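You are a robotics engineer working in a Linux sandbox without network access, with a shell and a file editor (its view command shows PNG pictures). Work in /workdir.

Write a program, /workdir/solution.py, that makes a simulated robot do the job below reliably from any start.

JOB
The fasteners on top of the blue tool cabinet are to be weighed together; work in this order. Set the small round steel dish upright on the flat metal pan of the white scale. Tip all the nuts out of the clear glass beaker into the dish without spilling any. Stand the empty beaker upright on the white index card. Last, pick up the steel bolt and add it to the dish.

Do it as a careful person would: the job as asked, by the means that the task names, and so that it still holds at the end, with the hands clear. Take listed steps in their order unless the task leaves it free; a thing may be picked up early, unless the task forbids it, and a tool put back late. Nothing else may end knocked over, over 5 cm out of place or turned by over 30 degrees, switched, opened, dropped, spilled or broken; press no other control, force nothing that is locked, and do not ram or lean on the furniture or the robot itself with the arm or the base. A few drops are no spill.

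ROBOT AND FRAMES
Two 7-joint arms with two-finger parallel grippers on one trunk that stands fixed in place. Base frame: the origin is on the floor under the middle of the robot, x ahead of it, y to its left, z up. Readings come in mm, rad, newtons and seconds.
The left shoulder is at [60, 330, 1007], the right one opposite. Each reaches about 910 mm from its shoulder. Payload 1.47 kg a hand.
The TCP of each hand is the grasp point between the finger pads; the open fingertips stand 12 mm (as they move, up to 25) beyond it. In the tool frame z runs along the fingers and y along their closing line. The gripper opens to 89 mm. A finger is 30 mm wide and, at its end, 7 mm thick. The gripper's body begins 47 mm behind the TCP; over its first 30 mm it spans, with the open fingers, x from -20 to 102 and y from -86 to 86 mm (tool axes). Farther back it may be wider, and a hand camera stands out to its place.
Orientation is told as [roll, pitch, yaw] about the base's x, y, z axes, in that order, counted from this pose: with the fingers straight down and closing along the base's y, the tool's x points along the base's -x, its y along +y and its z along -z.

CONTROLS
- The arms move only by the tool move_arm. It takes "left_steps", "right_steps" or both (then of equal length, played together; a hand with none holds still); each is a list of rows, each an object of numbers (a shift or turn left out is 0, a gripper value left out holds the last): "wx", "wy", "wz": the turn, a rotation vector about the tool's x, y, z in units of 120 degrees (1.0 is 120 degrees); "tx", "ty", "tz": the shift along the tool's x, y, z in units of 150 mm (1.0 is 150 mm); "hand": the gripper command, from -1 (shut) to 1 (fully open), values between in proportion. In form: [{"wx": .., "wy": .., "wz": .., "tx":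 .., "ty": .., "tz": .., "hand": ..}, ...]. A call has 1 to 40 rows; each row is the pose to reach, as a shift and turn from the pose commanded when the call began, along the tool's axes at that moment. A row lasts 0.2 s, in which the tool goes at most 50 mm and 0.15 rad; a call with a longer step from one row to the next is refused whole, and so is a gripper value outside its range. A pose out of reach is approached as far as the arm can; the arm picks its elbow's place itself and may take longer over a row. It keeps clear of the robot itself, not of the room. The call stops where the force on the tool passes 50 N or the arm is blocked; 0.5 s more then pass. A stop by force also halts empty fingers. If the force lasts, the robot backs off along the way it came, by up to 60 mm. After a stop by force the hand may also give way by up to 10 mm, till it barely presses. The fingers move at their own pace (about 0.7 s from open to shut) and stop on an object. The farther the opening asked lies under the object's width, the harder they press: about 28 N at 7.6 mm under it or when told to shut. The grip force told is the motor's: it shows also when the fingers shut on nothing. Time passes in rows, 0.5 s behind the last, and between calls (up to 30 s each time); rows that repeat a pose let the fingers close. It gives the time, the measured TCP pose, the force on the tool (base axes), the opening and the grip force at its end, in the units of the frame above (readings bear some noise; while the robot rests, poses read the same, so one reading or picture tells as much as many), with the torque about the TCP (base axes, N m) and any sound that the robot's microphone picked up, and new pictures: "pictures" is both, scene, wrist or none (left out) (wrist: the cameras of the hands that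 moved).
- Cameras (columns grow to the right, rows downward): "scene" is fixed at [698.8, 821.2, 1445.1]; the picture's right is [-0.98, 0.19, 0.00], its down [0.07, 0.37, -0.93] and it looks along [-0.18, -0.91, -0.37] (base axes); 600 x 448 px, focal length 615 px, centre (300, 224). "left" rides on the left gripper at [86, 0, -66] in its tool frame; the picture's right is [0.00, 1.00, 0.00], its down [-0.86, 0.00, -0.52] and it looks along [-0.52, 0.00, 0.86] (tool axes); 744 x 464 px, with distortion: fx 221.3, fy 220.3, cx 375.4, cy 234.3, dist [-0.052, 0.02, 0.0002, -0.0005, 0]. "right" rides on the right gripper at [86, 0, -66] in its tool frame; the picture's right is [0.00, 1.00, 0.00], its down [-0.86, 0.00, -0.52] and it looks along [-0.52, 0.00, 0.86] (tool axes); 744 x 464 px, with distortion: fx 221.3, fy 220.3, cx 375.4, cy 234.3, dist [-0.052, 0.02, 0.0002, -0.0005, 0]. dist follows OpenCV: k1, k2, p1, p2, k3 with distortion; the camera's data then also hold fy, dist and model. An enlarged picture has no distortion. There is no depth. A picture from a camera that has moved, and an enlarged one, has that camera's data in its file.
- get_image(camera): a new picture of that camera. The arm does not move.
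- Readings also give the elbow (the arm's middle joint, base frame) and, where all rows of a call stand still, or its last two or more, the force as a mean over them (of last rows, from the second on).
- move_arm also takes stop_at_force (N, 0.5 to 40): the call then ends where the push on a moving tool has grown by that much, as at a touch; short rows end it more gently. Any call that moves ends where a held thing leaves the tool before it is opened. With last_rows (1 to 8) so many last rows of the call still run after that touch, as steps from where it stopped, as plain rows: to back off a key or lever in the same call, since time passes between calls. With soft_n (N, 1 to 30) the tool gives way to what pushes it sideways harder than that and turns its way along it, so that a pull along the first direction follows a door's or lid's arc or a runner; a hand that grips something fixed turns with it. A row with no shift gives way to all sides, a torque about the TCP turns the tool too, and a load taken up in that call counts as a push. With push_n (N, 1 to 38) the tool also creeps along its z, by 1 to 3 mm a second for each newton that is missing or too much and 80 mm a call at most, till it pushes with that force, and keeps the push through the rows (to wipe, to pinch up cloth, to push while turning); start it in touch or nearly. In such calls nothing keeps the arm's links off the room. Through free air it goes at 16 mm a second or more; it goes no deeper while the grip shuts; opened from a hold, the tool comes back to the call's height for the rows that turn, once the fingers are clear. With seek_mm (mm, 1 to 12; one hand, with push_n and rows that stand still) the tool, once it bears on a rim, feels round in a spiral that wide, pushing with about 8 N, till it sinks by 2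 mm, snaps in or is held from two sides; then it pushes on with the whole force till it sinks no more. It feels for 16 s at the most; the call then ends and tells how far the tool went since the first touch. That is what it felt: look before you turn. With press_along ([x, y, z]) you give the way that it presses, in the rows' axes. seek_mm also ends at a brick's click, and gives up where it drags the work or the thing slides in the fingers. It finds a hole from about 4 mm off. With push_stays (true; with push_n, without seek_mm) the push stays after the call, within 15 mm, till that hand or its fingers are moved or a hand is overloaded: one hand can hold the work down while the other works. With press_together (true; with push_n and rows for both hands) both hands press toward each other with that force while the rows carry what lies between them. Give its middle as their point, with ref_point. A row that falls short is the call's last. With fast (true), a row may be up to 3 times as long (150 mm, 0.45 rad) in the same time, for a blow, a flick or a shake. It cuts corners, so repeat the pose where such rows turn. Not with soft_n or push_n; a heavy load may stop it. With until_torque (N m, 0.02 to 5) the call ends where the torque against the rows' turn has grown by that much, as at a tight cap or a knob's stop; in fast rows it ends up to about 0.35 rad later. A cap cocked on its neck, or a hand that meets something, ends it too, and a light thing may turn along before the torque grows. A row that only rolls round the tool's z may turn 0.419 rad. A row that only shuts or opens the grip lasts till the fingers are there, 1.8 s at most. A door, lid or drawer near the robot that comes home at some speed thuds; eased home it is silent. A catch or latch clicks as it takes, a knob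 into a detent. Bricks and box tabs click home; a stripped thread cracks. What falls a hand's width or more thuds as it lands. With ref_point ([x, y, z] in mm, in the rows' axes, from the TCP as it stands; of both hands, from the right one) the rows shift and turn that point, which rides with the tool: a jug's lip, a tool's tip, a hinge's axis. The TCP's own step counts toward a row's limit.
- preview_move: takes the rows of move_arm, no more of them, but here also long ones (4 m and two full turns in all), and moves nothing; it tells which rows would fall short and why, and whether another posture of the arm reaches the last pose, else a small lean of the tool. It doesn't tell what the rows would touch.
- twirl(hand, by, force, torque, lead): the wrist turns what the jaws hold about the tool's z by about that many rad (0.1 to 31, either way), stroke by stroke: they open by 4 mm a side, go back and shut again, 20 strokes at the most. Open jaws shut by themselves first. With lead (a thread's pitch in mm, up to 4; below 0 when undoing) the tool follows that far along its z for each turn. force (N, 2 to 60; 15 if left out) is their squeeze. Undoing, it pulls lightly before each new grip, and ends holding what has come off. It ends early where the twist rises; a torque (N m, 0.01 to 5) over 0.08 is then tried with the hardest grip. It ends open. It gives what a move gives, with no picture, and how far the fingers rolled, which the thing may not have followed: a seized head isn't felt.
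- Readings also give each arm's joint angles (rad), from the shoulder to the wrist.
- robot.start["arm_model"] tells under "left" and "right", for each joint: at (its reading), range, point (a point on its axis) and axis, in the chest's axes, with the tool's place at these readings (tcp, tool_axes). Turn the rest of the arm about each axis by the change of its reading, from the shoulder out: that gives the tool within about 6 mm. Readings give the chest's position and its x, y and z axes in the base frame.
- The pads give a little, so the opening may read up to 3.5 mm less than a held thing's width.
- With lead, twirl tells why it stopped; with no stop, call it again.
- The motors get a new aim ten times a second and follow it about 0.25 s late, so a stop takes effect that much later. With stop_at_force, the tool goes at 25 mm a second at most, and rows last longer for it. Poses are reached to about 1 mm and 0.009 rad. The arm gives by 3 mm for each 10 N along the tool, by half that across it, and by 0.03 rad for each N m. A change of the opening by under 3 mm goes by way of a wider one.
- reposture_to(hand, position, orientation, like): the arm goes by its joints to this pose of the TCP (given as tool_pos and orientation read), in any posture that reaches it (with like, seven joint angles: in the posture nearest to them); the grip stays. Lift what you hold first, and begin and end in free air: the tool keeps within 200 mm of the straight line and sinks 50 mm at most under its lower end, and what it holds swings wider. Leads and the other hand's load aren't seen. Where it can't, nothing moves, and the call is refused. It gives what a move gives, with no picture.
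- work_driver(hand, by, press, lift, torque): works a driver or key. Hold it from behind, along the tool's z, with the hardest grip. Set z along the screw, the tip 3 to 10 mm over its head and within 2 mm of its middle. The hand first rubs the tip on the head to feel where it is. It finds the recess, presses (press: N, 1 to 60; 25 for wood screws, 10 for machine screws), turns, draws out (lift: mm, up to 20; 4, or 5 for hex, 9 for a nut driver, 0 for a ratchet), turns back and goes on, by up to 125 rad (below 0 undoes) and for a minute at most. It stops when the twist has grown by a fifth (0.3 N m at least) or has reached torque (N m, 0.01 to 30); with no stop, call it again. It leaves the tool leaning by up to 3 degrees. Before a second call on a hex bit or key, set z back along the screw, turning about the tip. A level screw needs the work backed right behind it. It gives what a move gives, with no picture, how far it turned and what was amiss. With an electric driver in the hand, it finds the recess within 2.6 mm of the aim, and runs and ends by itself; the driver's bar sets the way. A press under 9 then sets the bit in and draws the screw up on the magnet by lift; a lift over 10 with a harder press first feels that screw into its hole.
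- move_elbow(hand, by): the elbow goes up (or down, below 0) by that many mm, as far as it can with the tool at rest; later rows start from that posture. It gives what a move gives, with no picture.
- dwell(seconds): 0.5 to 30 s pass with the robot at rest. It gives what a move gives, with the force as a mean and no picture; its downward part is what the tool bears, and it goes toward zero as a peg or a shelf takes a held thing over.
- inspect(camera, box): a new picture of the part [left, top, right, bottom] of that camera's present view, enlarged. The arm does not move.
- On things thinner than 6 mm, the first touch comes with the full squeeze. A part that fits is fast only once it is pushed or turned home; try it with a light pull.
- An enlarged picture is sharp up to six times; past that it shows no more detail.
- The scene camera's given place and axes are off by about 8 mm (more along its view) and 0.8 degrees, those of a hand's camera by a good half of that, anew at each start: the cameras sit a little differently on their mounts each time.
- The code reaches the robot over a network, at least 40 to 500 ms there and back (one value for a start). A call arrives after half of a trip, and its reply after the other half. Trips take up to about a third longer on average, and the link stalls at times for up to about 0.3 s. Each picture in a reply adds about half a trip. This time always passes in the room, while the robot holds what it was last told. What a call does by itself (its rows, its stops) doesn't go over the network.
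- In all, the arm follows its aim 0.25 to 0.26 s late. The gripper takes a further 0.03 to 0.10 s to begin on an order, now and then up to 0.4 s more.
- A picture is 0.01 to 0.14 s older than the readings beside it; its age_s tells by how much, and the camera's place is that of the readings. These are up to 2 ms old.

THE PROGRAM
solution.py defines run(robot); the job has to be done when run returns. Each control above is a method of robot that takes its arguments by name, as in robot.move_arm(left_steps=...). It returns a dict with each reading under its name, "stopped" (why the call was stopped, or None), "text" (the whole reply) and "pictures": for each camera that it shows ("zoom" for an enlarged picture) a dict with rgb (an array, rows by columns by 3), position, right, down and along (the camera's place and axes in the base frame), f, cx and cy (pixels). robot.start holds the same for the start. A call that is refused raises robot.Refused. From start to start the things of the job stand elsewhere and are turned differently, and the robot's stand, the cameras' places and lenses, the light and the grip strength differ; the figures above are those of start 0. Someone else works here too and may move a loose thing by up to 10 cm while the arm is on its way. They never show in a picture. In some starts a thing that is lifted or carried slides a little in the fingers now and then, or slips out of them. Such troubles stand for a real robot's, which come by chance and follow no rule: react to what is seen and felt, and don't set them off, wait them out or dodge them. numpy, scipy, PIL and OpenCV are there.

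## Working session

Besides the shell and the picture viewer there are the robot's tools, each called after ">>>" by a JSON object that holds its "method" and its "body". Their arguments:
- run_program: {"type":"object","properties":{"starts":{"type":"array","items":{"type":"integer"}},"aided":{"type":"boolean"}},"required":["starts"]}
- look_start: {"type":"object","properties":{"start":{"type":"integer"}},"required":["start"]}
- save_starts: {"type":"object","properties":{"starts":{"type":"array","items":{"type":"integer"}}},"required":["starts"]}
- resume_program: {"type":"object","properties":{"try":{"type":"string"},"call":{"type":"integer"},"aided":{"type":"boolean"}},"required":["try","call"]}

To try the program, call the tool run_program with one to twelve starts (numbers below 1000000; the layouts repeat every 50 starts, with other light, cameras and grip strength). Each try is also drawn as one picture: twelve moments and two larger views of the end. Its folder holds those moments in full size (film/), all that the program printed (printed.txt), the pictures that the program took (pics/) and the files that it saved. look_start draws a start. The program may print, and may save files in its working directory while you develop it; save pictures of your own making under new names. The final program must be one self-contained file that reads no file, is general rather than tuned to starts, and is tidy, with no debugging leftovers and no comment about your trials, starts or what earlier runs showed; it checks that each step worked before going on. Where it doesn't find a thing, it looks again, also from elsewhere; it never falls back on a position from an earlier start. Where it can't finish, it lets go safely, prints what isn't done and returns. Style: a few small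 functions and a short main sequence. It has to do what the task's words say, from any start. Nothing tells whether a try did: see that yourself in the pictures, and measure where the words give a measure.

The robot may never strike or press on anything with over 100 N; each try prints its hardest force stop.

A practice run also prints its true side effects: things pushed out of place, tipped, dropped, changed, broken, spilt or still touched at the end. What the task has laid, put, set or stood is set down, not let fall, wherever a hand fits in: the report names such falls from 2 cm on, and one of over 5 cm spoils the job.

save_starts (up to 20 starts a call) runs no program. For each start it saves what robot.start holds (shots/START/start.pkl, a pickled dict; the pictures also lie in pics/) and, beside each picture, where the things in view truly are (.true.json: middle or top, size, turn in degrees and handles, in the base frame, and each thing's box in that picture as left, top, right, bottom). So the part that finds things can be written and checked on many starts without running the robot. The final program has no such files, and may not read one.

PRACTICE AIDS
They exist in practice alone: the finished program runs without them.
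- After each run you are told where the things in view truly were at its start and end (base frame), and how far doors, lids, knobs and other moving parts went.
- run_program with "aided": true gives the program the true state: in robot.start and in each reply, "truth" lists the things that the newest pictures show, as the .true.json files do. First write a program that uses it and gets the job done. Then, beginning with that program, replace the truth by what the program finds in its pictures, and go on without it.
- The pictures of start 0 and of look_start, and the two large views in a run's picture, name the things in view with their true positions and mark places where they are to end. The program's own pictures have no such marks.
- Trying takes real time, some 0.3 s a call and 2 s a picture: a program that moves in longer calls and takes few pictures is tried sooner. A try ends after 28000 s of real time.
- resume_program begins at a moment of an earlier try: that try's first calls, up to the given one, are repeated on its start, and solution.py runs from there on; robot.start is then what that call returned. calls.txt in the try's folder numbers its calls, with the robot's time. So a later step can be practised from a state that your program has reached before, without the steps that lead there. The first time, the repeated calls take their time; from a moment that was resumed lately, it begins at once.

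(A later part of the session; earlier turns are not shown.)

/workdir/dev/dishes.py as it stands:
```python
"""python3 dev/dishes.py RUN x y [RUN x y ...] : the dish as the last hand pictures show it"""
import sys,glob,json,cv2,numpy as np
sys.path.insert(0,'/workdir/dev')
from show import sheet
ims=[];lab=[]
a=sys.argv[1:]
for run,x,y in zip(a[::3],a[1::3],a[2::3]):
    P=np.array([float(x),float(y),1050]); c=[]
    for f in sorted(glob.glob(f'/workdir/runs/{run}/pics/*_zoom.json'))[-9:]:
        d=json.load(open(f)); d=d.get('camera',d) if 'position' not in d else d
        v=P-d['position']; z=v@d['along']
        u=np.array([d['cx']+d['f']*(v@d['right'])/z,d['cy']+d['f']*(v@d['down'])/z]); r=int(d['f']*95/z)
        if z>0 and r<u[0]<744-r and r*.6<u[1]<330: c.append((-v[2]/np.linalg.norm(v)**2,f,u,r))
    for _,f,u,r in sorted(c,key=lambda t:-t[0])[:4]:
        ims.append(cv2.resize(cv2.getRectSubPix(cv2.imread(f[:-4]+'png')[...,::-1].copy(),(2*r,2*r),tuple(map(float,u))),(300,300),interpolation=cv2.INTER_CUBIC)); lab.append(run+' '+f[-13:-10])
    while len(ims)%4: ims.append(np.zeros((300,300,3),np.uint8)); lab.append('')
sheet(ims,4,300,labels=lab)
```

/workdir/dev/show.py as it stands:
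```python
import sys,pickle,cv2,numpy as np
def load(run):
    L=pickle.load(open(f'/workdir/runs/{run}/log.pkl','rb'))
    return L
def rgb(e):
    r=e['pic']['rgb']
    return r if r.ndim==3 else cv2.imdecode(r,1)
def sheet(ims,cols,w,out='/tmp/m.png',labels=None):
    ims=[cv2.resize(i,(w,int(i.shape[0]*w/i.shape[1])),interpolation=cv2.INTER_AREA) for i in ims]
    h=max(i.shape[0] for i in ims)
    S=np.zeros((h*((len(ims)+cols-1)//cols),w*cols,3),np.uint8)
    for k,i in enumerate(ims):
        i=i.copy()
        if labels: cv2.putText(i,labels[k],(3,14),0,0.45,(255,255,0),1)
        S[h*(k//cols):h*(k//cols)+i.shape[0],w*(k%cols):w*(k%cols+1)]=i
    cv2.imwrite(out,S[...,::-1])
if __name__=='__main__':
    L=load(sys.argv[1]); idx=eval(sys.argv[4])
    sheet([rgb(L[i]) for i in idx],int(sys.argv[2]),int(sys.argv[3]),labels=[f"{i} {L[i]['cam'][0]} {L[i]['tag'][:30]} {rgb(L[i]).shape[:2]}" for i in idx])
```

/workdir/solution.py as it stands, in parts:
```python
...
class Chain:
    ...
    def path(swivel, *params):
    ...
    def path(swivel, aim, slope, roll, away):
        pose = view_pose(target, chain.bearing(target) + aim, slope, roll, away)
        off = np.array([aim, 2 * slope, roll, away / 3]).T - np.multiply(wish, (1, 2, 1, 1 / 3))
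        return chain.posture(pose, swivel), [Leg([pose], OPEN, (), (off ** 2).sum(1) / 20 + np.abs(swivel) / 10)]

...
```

```bash
cd /workdir && sed -n 831,1218p solution.py
```

```text
PARKED = np.array([[-0.75, -0.85, 0, 2.1, 0, 1.6, 0]])
ROW_TIME, TOUCH, SHUT = 0.2, 3, 1.5


class Arm:
    """One arm with its camera. load names the held thing, trail lists the poses through which that has come."""

    def __init__(self, robot, hand, readings):
        self.robot, self.hand, self.readings = robot, hand, readings
        self.chain, self.correction = Chain(robot.start, hand), np.eye(4)
        self.load = self.handling = self.hold = self.variants = self.trail = None

    @property
    def pose(self):
        pose = shift(*self.readings[self.hand + "_tool_pos"])
        pose[:3, :3] = Rotation.from_euler("xyz", self.readings[self.hand + "_orientation"]).as_matrix()
        return pose @ FINGERS_DOWN

    @property
    def joints(self):
        return np.array([self.readings[self.hand + "_joint angles"]])

    @property
    def width(self):
        return self.readings[self.hand + "_gripper_width"]

    def call(self, control, **arguments):
        """Run a control and check the load; tells whether the move ended at the touch that was asked for."""
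        try:
            reply = control(**arguments)
        except self.robot.Refused as refusal:
            raise Refusal(refusal) from None
        self.readings.update(reply)
        stopped = reply["stopped"] or ""
        if self.load and self.width < SHUT:
            lost, self.load = self.load, None
            raise Trouble(f"the {lost} is not between the fingers")
        if stopped and "as much as was asked" not in stopped:
            raise Trouble(stopped)
        return bool(stopped)

    def move(self, *goals, speed=100, spin=30, width=None, feel=False):
        """Go through goals at speed mm/s and spin deg/s; with feel, end at a touch and tell whether there was one."""
        poses = [self.pose]
        for goal in goals:
            way, angle = np.linalg.norm(gap(poses[-1], goal), axis=1)
            poses += between(poses[-1], goal, int(max(way / speed, np.degrees(angle) / spin) / ROW_TIME) + 1)
        grip = {} if width is None else {"hand": 2 * width / OPEN - 1}
        guard = {"stop_at_force": TOUCH} if feel else {}
        for row in range(1, len(poses), 40):
            steps = np.linalg.inv(poses[row - 1]) @ np.array(poses[row:row + 40])
            values = np.hstack([steps[:, :3, 3] / 150, Rotation.from_matrix(steps[:, :3, :3]).as_rotvec(True) / 120])
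            rows = [dict(zip(("tx", "ty", "tz", "wx", "wy", "wz"), step), **grip) for step in values.tolist()]
            if self.call(self.robot.move_arm, **{self.hand + "_steps": rows}, **guard):
                return True
        way, angle = np.linalg.norm(gap(self.pose, poses[-1]), axis=1)
        if way > 9 or angle > 0.06:
            raise Trouble(f"the {self.hand} hand fell short of its goal")
        return False

    def grip(self, width, load=None):
        self.load = load
        self.call(self.robot.move_arm, **{self.hand + "_steps": [{"hand": 2 * width / OPEN - 1}]})

    def rise(self):
        """Bring the hand straight up from among the things, then back into free air."""
        if self.pose[2, 3] < FREE_HEIGHT - 20:
            above = raised(self.pose, max(self.pose[2, 3], FREE_HEIGHT - 50))
            self.move(above, staging(self.chain, above), speed=150)

    def take_posture(self, joints, halvings=2):
        """Go by the joints; where that is refused, try it in shorter stretches."""
        if np.abs(joints - self.joints).max() < 0.1:
            return
        pose = self.chain.forward(joints)[0][0]
        angles = Rotation.from_matrix((pose @ FINGERS_DOWN)[:3, :3]).as_euler("xyz")
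        try:
            self.call(self.robot.reposture_to, hand=self.hand, position=pose[:3, 3].tolist(),
                      orientation=angles.tolist(), like=joints[0].tolist())
        except Refusal:
            if not halvings:
                raise
            for goal in ((self.joints + joints) / 2, joints):
                self.take_posture(goal, halvings - 1)

    def look(self):
        """The camera's whole view, taken as an enlargement since that has no distortion."""
        rows, columns = self.robot.start["pictures"][self.hand]["rgb"].shape[:2]
        data = self.robot.inspect(camera=self.hand, box=[0, 0, columns, rows])["pictures"]["zoom"]
        return Picture(data, self.correction, [carry(self.pose, hull) for hull in gripper_hulls(self.width)])

    def review_hold(self):
        """Look how the load has shifted in the fingers; gives the picture."""
        picture = self.look()
        hold = see_hold(picture, self.load, self.pose, self.hold)
        if hold is None:
            raise Trouble(f"the {self.load} does not sit in the fingers as it should")
        self.hold = hold
        return picture

    def route(self, world, choice):
        """The poses of a planned route, for the things' present places and the present hold."""
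        legs = choice.make(self.chain, world, self.hold, self.handling.opening, *self.variants[choice])
        if judge(self.chain, self.joints, legs, world)[1][0] < 0:
            raise Trouble(f"no clear way on with the {self.load} in hand")
        return [goal for leg in legs for goal in leg.goals]

    def carry_along(self, world, choice):
        """Take the load to the beginning of a route."""
        goal = self.route(world, choice)[0]
        self.move(goal)
        self.trail.append(goal @ np.linalg.inv(self.hold))


# ---------------------------------------------------------------- keeping track

THINGS, ROUNDS = ("pan", "dish", "beaker", "card", "bolt"), 15
CHECK_REACH = {"dish": 130, "beaker": 130, "card": 130, "bolt": 30}
SURVEY_VIEWS = [(-30, 60, -45, 330), (0, 45, 0, 330), (30, 60, 45, 370), (0, 75, 0, 260)]


class Cell:
    """The robot's arms and what is known of the things: world maps a name to the pose of its foot."""

    def __init__(self, robot):
        readings = dict(robot.start)
        self.arms = [Arm(robot, hand, readings) for hand in HANDS]
        self.world, self.tried = {}, []
        self.calibrated = self.poured = self.spilt = self.bolt_added = False

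    def holder(self, name):
        return next((arm for arm in self.arms if arm.load == name), None)

    def rests(self, name, base, within):
        """Whether the thing has been seen on base, no farther than within from its middle."""
        known = name in self.world and base in self.world and not self.holder(name)
        return known and distance(self.world[name], self.world[base]) < within

    def bring(self, arm, posture):
        """Park the other arm, then give this one the posture."""
        for each in sorted(self.arms, key=lambda each: each is arm):
            each.rise()
            each.take_posture(posture if each is arm else PARKED)

    def check(self, name, picture):
        """Find a thing round its last known place; tells how far from there it is."""
        before = self.world[name]
        if not find(name, [picture], self.world, before, CHECK_REACH[name]):
            raise Trouble(f"the {name} is not to be seen where it should be")
        return distance(before, self.world[name])


def find_cabinet(cell):
    """Look from where the hands are, or else from farther back; gives the pictures."""
    pictures = []
    for again in range(3):
        for arm in cell.arms:
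            if again:
                arm.move(shift(-25, 0, 15) @ arm.pose @ turn(Y, 12))
            pictures.append(arm.look())
        if find("cabinet", pictures, cell.world, shift(400, 0, MAT), 500):
            return pictures
    raise Lost("the cabinet was not found")


def views(cell, target):
    """Pictures of target by both hands, from several sides."""
    for arm in cell.arms:
        for wish in SURVEY_VIEWS:
            posture = plan_view(arm.chain, arm.joints, cell.world, target, wish)
            if posture is not None:
                cell.bring(arm, posture)
                yield arm.look()


def sighted(cell, name, pictures):
    """Whether the pictures account for the thing; a bolt that is not on the mat may be in the dish."""
    if name == "bolt" and cell.bolt_added or find(name, pictures, cell.world, cell.world["cabinet"], 330):
        return True
    if name == "bolt" and cell.poured:
        cell.bolt_added = shows_bolt(pictures, cell.world["dish"])
    return name == "bolt" and cell.bolt_added


def survey(cell):
    """Find the things on the cabinet, adding views from elsewhere while one is missing; gives that one, if any."""
    world = cell.world
    pictures = [] if "cabinet" in world else find_cabinet(cell)
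    for side in (0, 150, -150):
        pictures += views(cell, world["cabinet"] @ shift(-40, side))
        if not cell.calibrated:
            calibrate(pictures, [arm.correction for arm in cell.arms])
            cell.calibrated = find("cabinet", pictures, world, world["cabinet"], 30)
        missing = next((name for name in THINGS if not sighted(cell, name, pictures)), None)
        if not missing:
            cell.spilt = cell.poured and shows_stray_nut(pictures, world)
            return None
    world.pop(missing, None)
    return missing


# ---------------------------------------------------------------- picking up and setting down

def approach(cell, arm, plan):
    """Close in on the thing stage by stage, looking each time that it is still in its place."""
    name, entry = plan.handling.name, plan.entry
    arm.move(cell.world[name] @ entry @ BACK_OFF, speed=150, width=arm.handling.opening)
    for away, allowed in ((55, 15), (28, 12), (8, 10)):
        if cell.check(name, arm.look()) > allowed:
            raise Trouble(f"the {name} is no longer where it was")
        if arm.move(cell.world[name] @ entry @ shift(z=-away), speed=25, feel=True):
            raise Trouble(f"the fingers met something on their way to the {name}")
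    if name == "bolt":
        return feel_for_bolt(arm, cell.world[name] @ entry, cell.world[name] @ plan.aim)
    arm.move(cell.world[name] @ arm.hold, speed=15, feel=True)
    if cell.check(name, arm.look()) > 12:
        raise Trouble(f"the {name} is not between the open fingers")


def feel_for_bolt(arm, entry, aim):
    """Touch the ground, edge in as far as there is room, and draw back by as much as the closing fingers reach out."""
    arm.move(shift(z=-10) @ entry, speed=10, feel=True)
    ground, reach_out = arm.pose[2, 3], max(fingertip(BOLT_LENGTH) - fingertip(arm.handling.opening), 1)
    if distance(entry, aim) > 1:
        arm.move(shift(z=2.5) @ arm.pose)
        arm.move(raised(aim, ground + 2.5), speed=15, feel=True)
    arm.move(raised(arm.pose, ground) @ shift(z=-reach_out))


def pick_up(cell, name, *routes):
    """Take the thing with the hand that is best placed for it and for the routes; gives that arm."""
    for arm in cell.arms:
        arm.rise()
    plans = [(plan, arm) for arm in cell.arms for handling in HANDLINGS if handling.name == name
             if (plan := plan_pick(arm.chain, arm.joints, cell.world, handling, routes, cell.tried))]
    if not plans:
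        raise Trouble(f"no hand has a clear way to the {name}")
    plan, arm = min(plans, key=lambda option: option[0].cost)
    arm.handling, arm.hold, arm.variants = plan.handling, plan.hold, plan.variants
    cell.tried.append(cell.world[name] @ plan.hold)
    cell.bring(arm, plan.posture)
    approach(cell, arm, plan)
    arm.trail = [raised(arm.pose @ np.linalg.inv(arm.hold), CARRY_HEIGHT)]
    arm.grip(0, name)
    if not plan.handling.held[0] < arm.width < plan.handling.held[1]:
        arm.grip(plan.handling.opening)
        raise Trouble(f"the fingers have not closed on the {name} as they should")
    arm.move(arm.trail[0] @ arm.hold, speed=70)
    return arm


def set_down(cell, arm, over, final, out):
    """Lower the load until it bears on something, let go, and draw the hand back."""
    name = arm.load
    arm.move(over, speed=60)
    if not any(arm.move(shift(z=z) @ final, speed=speed, feel=True) for z, speed in ((25, 25), (-40, 12))):
        raise Trouble(f"the {name} met no support")
    cell.world[name] = place_of(final @ np.linalg.inv(arm.hold))
    arm.grip(arm.handling.opening)
    arm.move(out, speed=75)


def free_hands(cell):
    """Put what is held back where it was taken from, and bring both hands into free air."""
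    for arm in cell.arms:
        if arm.load:
            arm.grip(0, arm.load)
            arm.move(raised(arm.pose, max(arm.pose[2, 3], (arm.trail[-1] @ arm.hold)[2, 3])))
            while arm.trail[1:]:
                arm.move(arm.trail[-1] @ arm.hold)
                arm.trail.pop()
            final = raised(arm.trail[0], cell.world[arm.load][2, 3]) @ arm.hold
            set_down(cell, arm, arm.trail[0] @ arm.hold, final, shift(z=60) @ final)
        arm.rise()


# ---------------------------------------------------------------- the job

def set_dish_on_scale(cell):
    arm = pick_up(cell, "dish", TO_PAN)
    arm.review_hold()
    arm.carry_along(cell.world, TO_PAN)
    arm.review_hold()
    set_down(cell, arm, *arm.route(cell.world, TO_PAN))
    cell.check("dish", arm.look())


def review_beaker(arm):
    """Make sure that the beaker is still held well below its rim; gives the picture."""
    picture = arm.review_hold()
    if arm.hold[2, 3] > BEAKER_HEIGHT - 15:
        raise Trouble("the beaker has slid too far down in the fingers")
    return picture


def pour_nuts(cell):
    arm = pick_up(cell, "beaker", TO_POUR, TO_CARD)
    review_beaker(arm)
    arm.carry_along(cell.world, TO_POUR)
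    review_beaker(arm)
    for stages in (slice(1, 3), slice(3, 4)):
        arm.move(*arm.route(cell.world, TO_POUR)[stages])
        moved = cell.check("dish", review_beaker(arm))
    if moved > 10 or set_dish_on_scale in steps_left(cell):
        raise Trouble("the dish is no longer where it was")
    poses = arm.route(cell.world, TO_POUR)
    for pose, spin in zip(poses[3:7], (30, 15, 4, 10)):
        arm.move(pose, spin=spin)
    nut_seen = True
    for way_back in (poses[7:-2], poses[-2:-1]):
        arm.move(*way_back)
        nut_seen &= shows_nut(arm.review_hold(), arm.pose @ np.linalg.inv(arm.hold))
    arm.move(arm.route(cell.world, TO_POUR)[-1])
    cell.poured = not nut_seen


def stand_beaker_on_card(cell):
    arm = cell.holder("beaker") or pick_up(cell, "beaker", TO_CARD)
    arm.review_hold()
    arm.carry_along(cell.world, TO_CARD)
    cell.check("card", arm.review_hold())
    set_down(cell, arm, *arm.route(cell.world, TO_CARD)[1:])
    picture = arm.look()
    cell.check("beaker", picture)
    cell.check("card", picture)


def add_bolt(cell):
    arm = pick_up(cell, "bolt", INTO_DISH)
    arm.carry_along(cell.world, INTO_DISH)
    cell.check("dish", arm.look())
    set_down(cell, arm, *arm.route(cell.world, INTO_DISH))
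    cell.bolt_added = shows_bolt([arm.look()], cell.world["dish"])


# What must have been found for each step. A thing needed only later may yet come out from behind another.
NEEDS = {set_dish_on_scale: THINGS[:3], pour_nuts: THINGS[:4], stand_beaker_on_card: THINGS[:4], add_bolt: THINGS}


def steps_left(cell):
    done = {set_dish_on_scale: cell.rests("dish", "pan", 45),
            pour_nuts: cell.poured,
            stand_beaker_on_card: cell.rests("beaker", "card", 15),
            add_bolt: cell.bolt_added}
    return [step for step in done if not done[step]]


def work_round(cell):
    """Look everything over and take the steps that are left; tells whether there were none."""
    free_hands(cell)
    missing = survey(cell)
    steps = steps_left(cell)
    for step in steps:
        if missing in NEEDS[step]:
            raise (Lost if step is steps[0] else Trouble)(f"the {missing} was not found")
        step(cell)
        if step in steps_left(cell):
            raise Trouble(f"{step.__name__} has not had its effect")
    return not steps


def withdraw(cell):
    """Let go of what is still held and park both arms."""
    for _ in range(3):
        try:
            free_hands(cell)
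            return cell.bring(None, PARKED)
        except Trouble as trouble:
            print("The hands are not cleared away yet:", trouble)


def run(robot):
    cell = Cell(robot)
    for _ in range(ROUNDS):
        try:
            if work_round(cell):
                break
        except Trouble as trouble:
            print("Looking again:", trouble)
        except Lost as lost:
            print("Giving up:", lost)
            break
    withdraw(cell)
    for step in steps_left(cell):
        print("Not done:", step.__name__.replace("_", " "))
    if cell.spilt:
        print("Not done as asked: a nut lies spilt beside the dish")
```

```bash
cd /workdir && python3 dev/dishes.py 041_start386 666 186 041_start389 671 221 041_start396 610 141 041_start398 696 126 && for s in 389 391 396 387; do echo "== $s"; grep -n -i -E "left the|slip|thud|leaves|sound" runs/041_start$s/calls.txt | head; done; sed -n 20,45p runs/041_start389/calls.txt | cut -c1-220
```

```text
== 389
== 391
== 396
== 387
20 31.1 s inspect
21 43.4 s reposture_to
22 46.2 s reposture_to
23 49.3 s move_arm
24 49.8 s inspect
25 52.1 s move_arm
26 52.4 s inspect
27 54.5 s move_arm
28 54.8 s inspect
29 56.9 s move_arm
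30 59.1 s move_arm
31 59.3 s inspect
32 61.1 s move_arm
33 64.2 s move_arm
34 67.4 s move_arm
35 69.7 s reposture_to
36 70.0 s inspect
37 72.2 s reposture_to
38 72.5 s inspect
39 75.1 s reposture_to
40 75.3 s inspect
41 77.0 s reposture_to
42 77.3 s inspect
43 80.0 s reposture_to
44 82.6 s reposture_to
45 82.9 s inspect
```

View /tmp/m.png

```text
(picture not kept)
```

View /workdir/runs/041_start391/film.png

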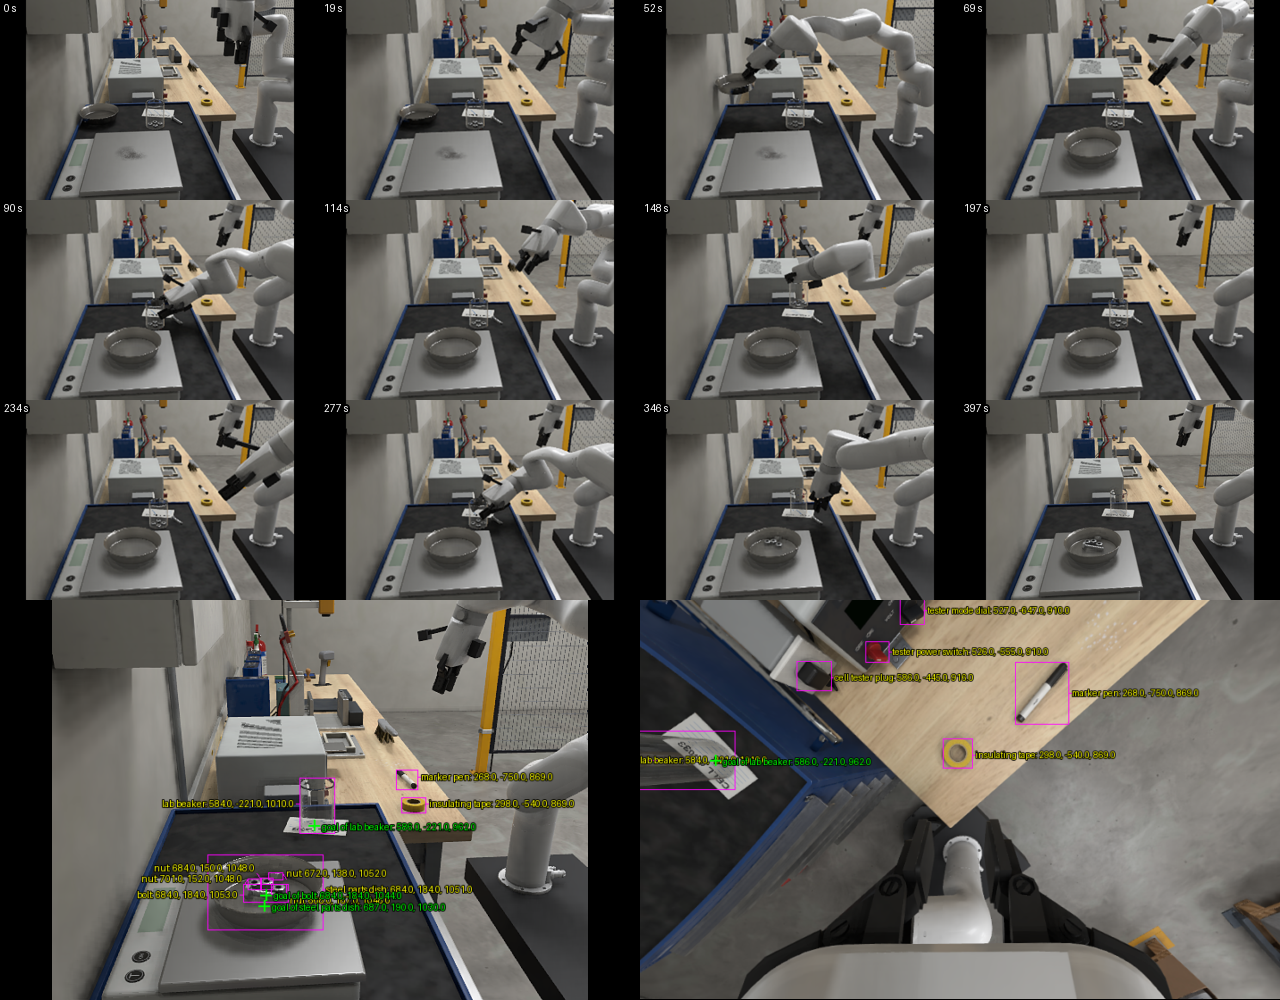

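```bash
cd /workdir && md5sum solution.py && cat > /tmp/z396.py <<'E'
import sys,glob,json,cv2,numpy as np
sys.path.insert(0,'/workdir/dev')
from show import sheet
P=np.array([585.,163,1051]); ims=[];lab=[]
for f in sorted(glob.glob('/workdir/runs/041_start396/pics/*_zoom.json'))[-30:]:
    d=json.load(open(f)); d=d.get('camera',d) if 'position' not in d else d
    v=P-d['position']; z=v@d['along']
    if z<=0: continue
    u=np.array([d['cx']+d['f']*(v@d['right'])/z,d['cy']+d['f']*(v@d['down'])/z]); r=int(d['f']*40/z)
    if r<u[0]<744-r and r<u[1]<360 and r>18:
        ims.append(cv2.resize(cv2.getRectSubPix(cv2.imread(f[:-4]+'png')[...,::-1].copy(),(2*r,2*r),tuple(map(float,u))),(300,300),interpolation=cv2.INTER_CUBIC)); lab.append(f[-13:-10])
ims=ims[-12:];lab=lab[-12:]
while len(ims)%4: ims.append(np.zeros((300,300,3),np.uint8)); lab.append('')
sheet(ims,4,300,labels=lab)
E
python3 /tmp/z396.py; for s in 387 389 391 396; do echo "== $s"; awk '{printf "%s:%s:%s ", $1,$2,substr($4,1,3)}' runs/041_start$s/calls.txt | fold -w 230; echo; done
```

```text
148d29ab1c3116ff97f7dfa0f07f51dd  solution.py
== 387
1:0.1:ins 2:0.5:ins 3:5.2:rep 4:8.7:rep 5:8.9:ins 6:11.0:rep 7:11.2:ins 8:13.5:rep 9:13.7:ins 10:15.2:rep 11:15.4:ins 12:17.9:rep 13:20.4:rep 14:20.6:ins 15:22.8:rep 16:23.0:ins 17:25.2:rep 18:25.4:ins 19:27.1:rep 20:27.3:ins 21:3
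8.9:rep 22:41.2:rep 23:43.5:mov 24:43.7:ins 25:46.2:mov 26:46.4:ins 27:49.2:mov 28:51.1:rep 29:51.4:ins 30:53.5:rep 31:53.7:ins 32:55.9:rep 33:56.1:ins 34:57.7:rep 35:57.9:ins 36:60.6:rep 37:63.3:rep 38:63.5:ins 39:65.8:rep 40:66.
0:ins 41:68.3:rep 42:68.5:ins 43:70.3:rep 44:70.5:ins 45:78.5:rep 46:80.0:mov 47:80.2:ins 48:82.5:mov 49:82.7:ins 50:84.8:mov 51:85.0:ins 52:86.8:mov 53:88.2:mov 54:88.3:ins 55:89.8:mov 56:92.5:mov 57:92.7:ins 58:97.8:mov 59:98.0:
ins 60:99.4:mov 61:101.7:mov 62:105.6:mov 63:106.7:mov 64:108.8:mov 65:109.0:ins 66:111.4:mov 67:121.1:rep 68:123.8:rep 69:125.5:mov 70:125.7:ins 71:128.2:mov 72:128.3:ins 73:130.4:mov 74:130.6:ins 75:132.5:mov 76:133.8:mov 77:134
.0:ins 78:135.8:mov 79:138.5:mov 80:138.7:ins 81:139.9:mov 82:141.0:mov 83:141.9:mov 84:146.9:mov 85:150.4:mov 86:151.5:mov 87:153.2:mov 88:155.1:mov 89:158.0:rep 90:158.2:ins 91:160.3:rep 92:160.5:ins 93:162.7:rep 94:162.9:ins 95
:164.6:rep 96:164.8:ins 97:167.4:rep 98:170.7:rep 99:170.9:ins 100:173.8:rep 101:174.0:ins 102:176.4:rep 103:176.6:ins 104:178.9:rep 105:179.1:ins 106:193.2:rep 107:196.6:rep 108:198.2:mov 109:198.4:ins 110:200.7:mov 111:200.9:ins
 112:203.0:mov 113:203.2:ins 114:205.0:mov 115:206.3:mov 116:206.5:ins 117:208.3:mov 118:211.0:mov 119:211.2:ins 120:215.1:mov 121:215.2:ins 122:218.3:mov 123:218.5:ins 124:221.8:mov 125:222.0:ins 126:223.4:mov 127:225.7:mov 128:2
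30.6:mov 129:233.3:mov 130:238.0:mov 131:238.2:ins 132:240.2:mov 133:240.4:ins 134:242.4:mov 135:242.6:ins 136:248.0:mov 137:248.2:ins 138:251.3:mov 139:256.2:mov 140:259.7:mov 141:260.8:mov 142:262.9:mov 143:263.1:ins 144:265.8:m
ov 145:272.4:rep 146:274.1:mov 147:274.2:ins 148:276.7:mov 149:276.9:ins 150:279.0:mov 151:279.2:ins 152:280.9:mov 153:283.0:mov 154:283.9:mov 155:285.0:mov 156:287.8:mov 157:289.7:mov 158:291.5:rep 159:291.7:ins 160:293.8:rep 161
:294.0:ins 162:296.3:rep 163:296.5:ins 164:298.0:rep 165:298.2:ins 166:300.9:rep 167:304.1:rep 168:304.4:ins 169:307.2:rep 170:307.4:ins 171:309.7:rep 172:309.9:ins 173:311.5:rep 174:311.7:ins 175:322.4:rep 176:324.8:rep 177:326.5
:mov 178:326.7:ins 179:329.2:mov 180:329.4:ins 181:331.3:mov 182:331.5:ins 183:333.4:mov 184:335.6:mov 185:336.5:mov 186:340.2:mov 187:341.1:mov 188:342.7:mov 189:345.2:mov 190:347.5:mov 191:347.7:ins 192:348.8:mov 193:351.3:mov 1
94:353.4:mov 195:354.7:mov 196:356.2:mov 197:356.4:ins 198:358.0:mov 199:361.3:rep 200:361.5:ins 201:363.6:rep 202:363.8:ins 203:366.0:rep 204:366.2:ins 205:367.8:rep 206:368.0:ins 207:370.6:rep 208:373.1:rep 209:373.3:ins 210:375
.5:rep 211:375.7:ins 212:378.1:rep 213:378.3:ins 214:380.8:rep 215:381.0:ins 216:387.7:rep 
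== 389
1:0.2:ins 2:0.7:ins 3:5.3:rep 4:8.9:rep 5:9.2:ins 6:11.3:rep 7:11.6:ins 8:13.9:rep 9:14.2:ins 10:15.8:rep 11:16.1:ins 12:18.7:rep 13:22.1:rep 14:22.5:ins 15:24.9:rep 16:25.2:ins 17:27.7:rep 18:28.0:ins 19:30.8:rep 20:31.1:ins 21:4
3.4:rep 22:46.2:rep 23:49.3:mov 24:49.8:ins 25:52.1:mov 26:52.4:ins 27:54.5:mov 28:54.8:ins 29:56.9:mov 30:59.1:mov 31:59.3:ins 32:61.1:mov 33:64.2:mov 34:67.4:mov 35:69.7:rep 36:70.0:ins 37:72.2:rep 38:72.5:ins 39:75.1:rep 40:75.
3:ins 41:77.0:rep 42:77.3:ins 43:80.0:rep 44:82.6:rep 45:82.9:ins 46:85.2:rep 47:85.5:ins 48:88.8:rep 49:89.0:ins 50:90.9:rep 51:91.2:ins 52:99.4:rep 53:101.8:mov 54:102.0:ins 55:104.4:mov 56:104.6:ins 57:106.8:mov 58:107.1:ins 59
:109.1:mov 60:110.5:mov 61:110.7:ins 62:112.3:mov 63:115.1:mov 64:115.4:ins 65:120.1:mov 66:120.4:ins 67:121.8:mov 68:124.3:mov 69:127.8:mov 70:129.2:mov 71:131.6:mov 72:131.8:ins 73:134.6:mov 74:143.9:rep 75:146.5:rep 76:148.3:mo
v 77:148.6:ins 78:150.9:mov 79:151.2:ins 80:153.3:mov 81:153.6:ins 82:155.6:mov 83:156.9:mov 84:157.2:ins 85:159.3:mov 86:162.1:mov 87:162.3:ins 88:166.8:mov 89:167.2:ins 90:170.3:mov 91:170.6:ins 92:173.9:mov 93:174.3:ins 94:176.
5:mov 95:178.9:mov 96:185.1:mov 97:187.7:mov 98:192.6:mov 99:192.9:ins 100:195.0:mov 101:195.3:ins 102:197.4:mov 103:197.7:ins 104:202.4:mov 105:202.7:ins 106:206.1:mov 107:211.1:mov 108:214.5:mov 109:215.7:mov 110:217.7:mov 111:2
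17.9:ins 112:220.7:mov 113:227.3:rep 114:228.9:mov 115:229.2:ins 116:231.6:mov 117:231.8:ins 118:234.0:mov 119:234.3:ins 120:236.2:mov 121:238.3:mov 122:239.3:mov 123:240.7:mov 124:243.6:mov 125:247.3:mov 126:247.5:ins 127:248.8:m
ov 128:251.4:mov 129:254.6:mov 130:255.8:mov 131:257.7:mov 132:257.9:ins 133:260.1:mov 134:261.6:rep 135:261.9:ins 136:264.1:rep 137:264.3:ins 138:266.6:rep 139:266.9:ins 140:268.5:rep 141:268.8:ins 142:271.5:rep 143:275.0:rep 144
:275.2:ins 145:277.6:rep 146:277.9:ins 147:280.6:rep 148:280.9:ins 149:282.6:rep 150:282.9:ins 151:289.3:rep 
== 391
1:0.1:ins 2:0.2:ins 3:4.5:rep 4:8.0:rep 5:8.0:ins 6:9.9:rep 7:10.0:ins 8:12.0:rep 9:12.0:ins 10:13.3:rep 11:13.4:ins 12:15.8:rep 13:19.0:rep 14:19.1:ins 15:21.7:rep 16:21.8:ins 17:23.8:rep 18:23.9:ins 19:25.2:rep 20:25.3:ins 21:37
.5:rep 22:40.2:mov 23:40.2:ins 24:42.3:mov 25:42.4:ins 26:44.4:mov 27:44.5:ins 28:45.9:mov 29:47.1:mov 30:47.2:ins 31:48.4:mov 32:51.8:mov 33:51.8:ins 34:56.5:mov 35:56.5:ins 36:57.6:mov 37:59.8:mov 38:63.4:mov 39:64.6:mov 40:66.7
:mov 41:66.8:ins 42:69.2:mov 43:78.3:rep 44:81.8:rep 45:84.3:mov 46:84.4:ins 47:86.5:mov 48:86.5:ins 49:88.4:mov 50:88.4:ins 51:89.9:mov 52:91.1:mov 53:91.1:ins 54:92.7:mov 55:95.2:mov 56:97.3:mov 57:100.2:rep 58:100.2:ins 59:102.
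3:rep 60:102.3:ins 61:104.5:rep 62:104.6:ins 63:106.2:rep 64:106.3:ins 65:108.6:rep 66:111.7:rep 67:111.8:ins 68:114.5:rep 69:114.5:ins 70:116.8:rep 71:116.8:ins 72:118.4:rep 73:118.5:ins 74:131.7:rep 75:134.2:rep 76:136.1:mov 77:
136.2:ins 78:138.3:mov 79:138.3:ins 80:141.0:mov 81:141.0:ins 82:142.7:mov 83:143.9:mov 84:144.0:ins 85:145.8:mov 86:148.3:mov 87:148.4:ins 88:149.4:mov 89:150.6:mov 90:151.3:mov 91:156.3:mov 92:159.3:mov 93:160.3:mov 94:161.7:mov
 95:164.4:mov 96:166.8:rep 97:166.9:ins 98:168.8:rep 99:168.8:ins 100:171.6:rep 101:171.7:ins 102:173.0:rep 103:173.1:ins 104:176.1:rep 105:178.6:rep 106:178.7:ins 107:180.8:rep 108:180.9:ins 109:183.1:rep 110:183.2:ins 111:185.3:
rep 112:185.3:ins 113:197.1:rep 114:199.6:rep 115:201.5:mov 116:201.6:ins 117:203.6:mov 118:203.7:ins 119:205.7:mov 120:205.8:ins 121:207.2:mov 122:208.4:mov 123:208.5:ins 124:210.0:mov 125:212.6:mov 126:212.7:ins 127:213.6:mov 12
8:214.9:mov 129:216.0:mov 130:220.7:mov 131:224.0:mov 132:225.0:mov 133:227.3:mov 134:229.4:mov 135:231.8:rep 136:231.8:ins 137:233.7:rep 138:233.8:ins 139:235.8:rep 140:235.9:ins 141:237.2:rep 142:237.3:ins 143:240.3:rep 144:242.
7:rep 145:242.8:ins 146:245.5:rep 147:245.5:ins 148:248.4:rep 149:248.4:ins 150:249.9:rep 151:250.0:ins 152:261.6:rep 153:264.8:rep 154:266.8:mov 155:266.8:ins 156:269.3:mov 157:269.4:ins 158:271.4:mov 159:271.5:ins 160:273.9:mov 
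161:275.3:mov 162:275.3:ins 163:277.1:mov 164:279.8:mov 165:279.9:ins 166:283.7:mov 167:283.8:ins 168:286.6:mov 169:286.7:ins 170:289.8:mov 171:289.9:ins 172:291.0:mov 173:293.2:mov 174:298.1:mov 175:300.5:mov 176:306.0:mov 177:30
6.1:ins 178:308.1:mov 179:308.2:ins 180:310.1:mov 181:310.1:ins 182:315.3:mov 183:315.4:ins 184:318.4:mov 185:323.2:mov 186:326.5:mov 187:327.5:mov 188:329.6:mov 189:329.6:ins 190:333.2:mov 191:340.8:rep 192:343.1:mov 193:343.2:in
s 194:346.2:mov 195:346.3:ins 196:348.2:mov 197:348.3:ins 198:349.8:mov 199:351.6:mov 200:352.4:mov 201:353.5:mov 202:356.2:mov 203:360.4:mov 204:360.5:ins 205:361.4:mov 206:363.7:mov 207:366.7:mov 208:367.7:mov 209:369.2:mov 210:
369.3:ins 211:371.2:mov 212:372.6:rep 213:372.7:ins 214:374.7:rep 215:374.7:ins 216:376.8:rep 217:376.8:ins 218:378.3:rep 219:378.4:ins 220:380.9:rep 221:384.0:rep 222:384.1:ins 223:386.0:rep 224:386.1:ins 225:389.0:rep 226:389.0:
ins 227:390.4:rep 228:390.4:ins 229:397.4:rep 
== 396
1:0.1:ins 2:0.2:ins 3:4.6:rep 4:8.0:rep 5:8.0:ins 6:9.9:rep 7:10.0:ins 8:11.9:rep 9:12.0:ins 10:13.4:rep 11:13.4:ins 12:15.8:rep 13:18.5:rep 14:18.5:ins 15:20.4:rep 16:20.4:ins 17:22.5:rep 18:22.6:ins 19:24.0:rep 20:24.0:ins 21:35
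.9:rep 22:37.3:mov 23:37.4:ins 24:39.6:mov 25:39.7:ins 26:41.6:mov 27:41.7:ins 28:43.2:mov 29:44.3:mov 30:44.4:ins 31:45.5:mov 32:48.0:mov 33:49.7:mov 34:52.0:rep 35:54.8:rep 36:54.8:ins 37:57.5:rep 38:57.6:ins 39:59.8:rep 40:59.8
:ins 41:61.2:rep 42:61.3:ins 43:63.7:rep 44:67.0:rep 45:67.0:ins 46:69.6:rep 47:69.7:ins 48:71.7:rep 49:71.8:ins 50:73.1:rep 51:73.2:ins 52:81.3:rep 53:82.9:mov 54:83.0:ins 55:85.3:mov 56:85.4:ins 57:87.3:mov 58:87.3:ins 59:89.0:m
ov 60:90.2:mov 61:90.3:ins 62:91.5:mov 63:94.1:mov 64:94.2:ins 65:98.7:mov 66:98.8:ins 67:99.8:mov 68:101.8:mov 69:105.2:mov 70:106.4:mov 71:108.3:mov 72:108.4:ins 73:118.0:rep 74:119.6:mov 75:119.7:ins 76:121.8:mov 77:121.9:ins 7
8:123.8:mov 79:123.8:ins 80:125.3:mov 81:126.5:mov 82:126.6:ins 83:128.2:mov 84:130.8:mov 85:130.8:ins 86:134.8:mov 87:134.9:ins 88:138.6:mov 89:138.6:ins 90:141.4:mov 91:141.4:ins 92:142.5:mov 93:144.7:mov 94:150.4:mov 95:153.0:m
ov 96:158.0:mov 97:158.1:ins 98:159.9:mov 99:160.0:ins 100:162.0:mov 101:162.1:ins 102:166.1:mov 103:166.2:ins 104:169.3:mov 105:174.3:mov 106:177.2:mov 107:178.3:mov 108:180.1:mov 109:180.2:ins 110:182.0:mov 111:189.2:rep 112:191
.9:rep 113:193.3:mov 114:193.3:ins 115:195.4:mov 116:195.5:ins 117:197.4:mov 118:197.5:ins 119:199.2:mov 120:201.1:mov 121:201.9:mov 122:202.9:mov 123:205.4:mov 124:206.9:mov 125:208.3:rep 126:208.4:ins 127:210.2:rep 128:210.3:ins
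 129:212.3:rep 130:212.4:ins 131:213.8:rep 132:213.8:ins 133:216.2:rep 134:218.7:rep 135:218.8:ins 136:220.6:rep 137:220.7:ins 138:222.8:rep 139:222.9:ins 140:224.2:rep 141:224.3:ins 142:234.0:rep 143:236.8:rep 144:238.2:mov 145:2
38.3:ins 146:240.4:mov 147:240.5:ins 148:242.4:mov 149:242.4:ins 150:244.2:mov 151:246.2:mov 152:246.9:mov 153:247.9:mov 154:250.5:mov 155:253.3:mov 156:253.3:ins 157:254.2:mov 158:256.6:mov 159:258.5:mov 160:259.5:mov 161:260.8:m
ov 162:260.9:ins 163:262.6:mov 164:264.0:rep 165:264.1:ins 166:265.9:rep 167:266.0:ins 168:268.2:rep 169:268.3:ins 170:270.4:rep 171:270.5:ins 172:273.6:rep 173:276.3:rep 174:276.4:ins 175:278.9:rep 176:279.0:ins 177:281.2:rep 178
:281.2:ins 179:283.4:rep 180:283.4:ins 181:289.7:rep 
```

View /tmp/m.png

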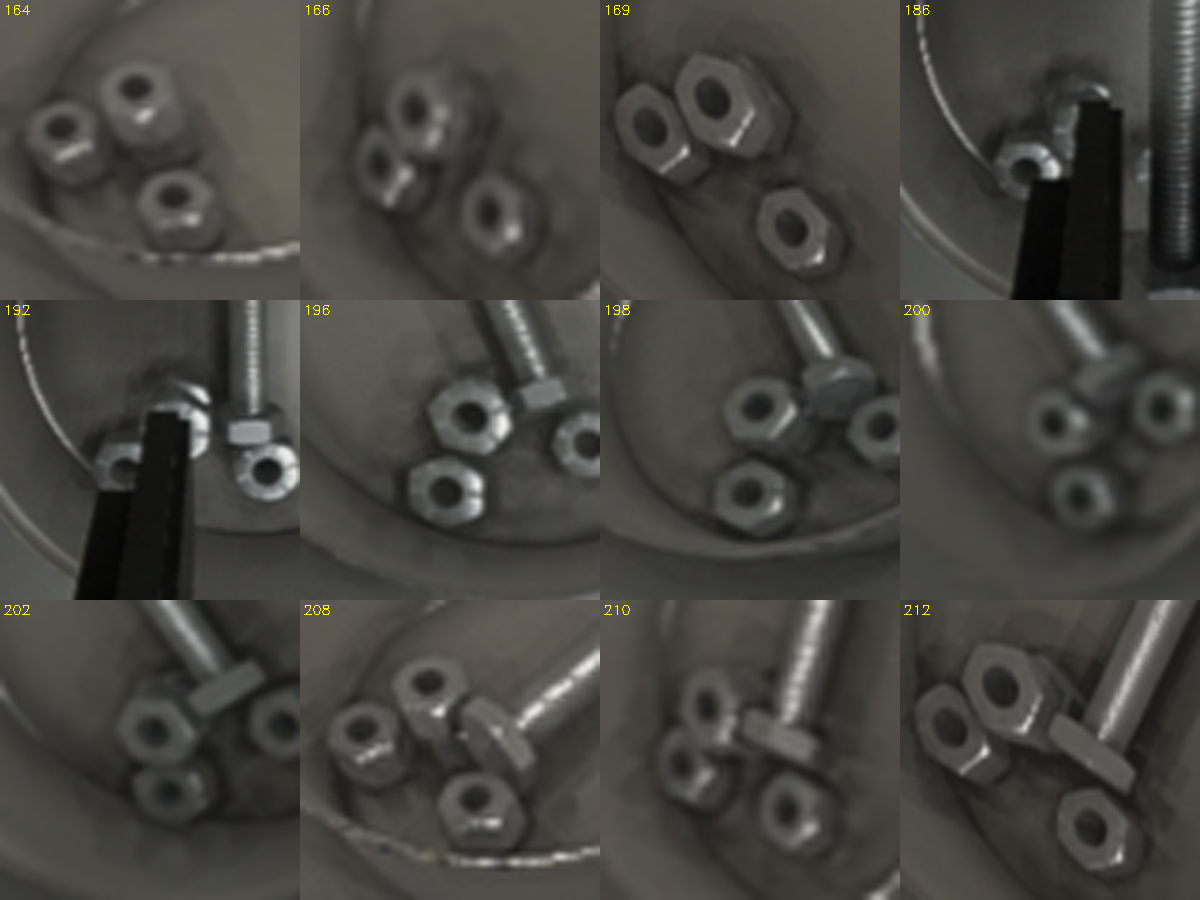

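```bash
cd /workdir && md5sum solution.py runs/04[01]_start*/solution.py | awk '{print $1}' | sort | uniq -c; cat runs/04[01]_start*/printed.txt | sort | uniq -c; echo; for d in runs/04[01]_start*; do [ -s $d/printed.txt ] && grep -q . $d/printed.txt && echo "$d: $(tr '\n' '|' < $d/printed.txt)"; done
```

```text
     25 148d29ab1c3116ff97f7dfa0f07f51dd
      5 Looking again: the beaker has slid too far down in the fingers
      2 Looking again: the beaker is not between the fingers
      1 Looking again: the bolt is no longer where it was
      5 Looking again: the bolt is not between the fingers
      1 Looking again: the bolt is not to be seen where it should be
      2 Looking again: the dish is no longer where it was
      2 Looking again: the dish is not between the fingers

runs/040_start377: Looking again: the beaker has slid too far down in the fingers|Looking again: the beaker is not between the fingers|
runs/040_start379: Looking again: the bolt is not to be seen where it should be|
runs/040_start382: Looking again: the beaker has slid too far down in the fingers|Looking again: the bolt is not between the fingers|Looking again: the bolt is not between the fingers|
runs/040_start384: Looking again: the bolt is not between the fingers|
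runs/040_start385: Looking again: the dish is no longer where it was|
runs/041_start387: Looking again: the dish is no longer where it was|Looking again: the beaker has slid too far down in the fingers|Looking again: the bolt is not between the fingers|
runs/041_start389: Looking again: the dish is not between the fingers|
runs/041_start391: Looking again: the beaker is not between the fingers|Looking again: the beaker has slid too far down in the fingers|Looking again: the beaker has slid too far down in the fingers|
runs/041_start396: Looking again: the dish is not between the fingers|Looking again: the bolt is not between the fingers|
runs/041_start398: Looking again: the bolt is no longer where it was|
```

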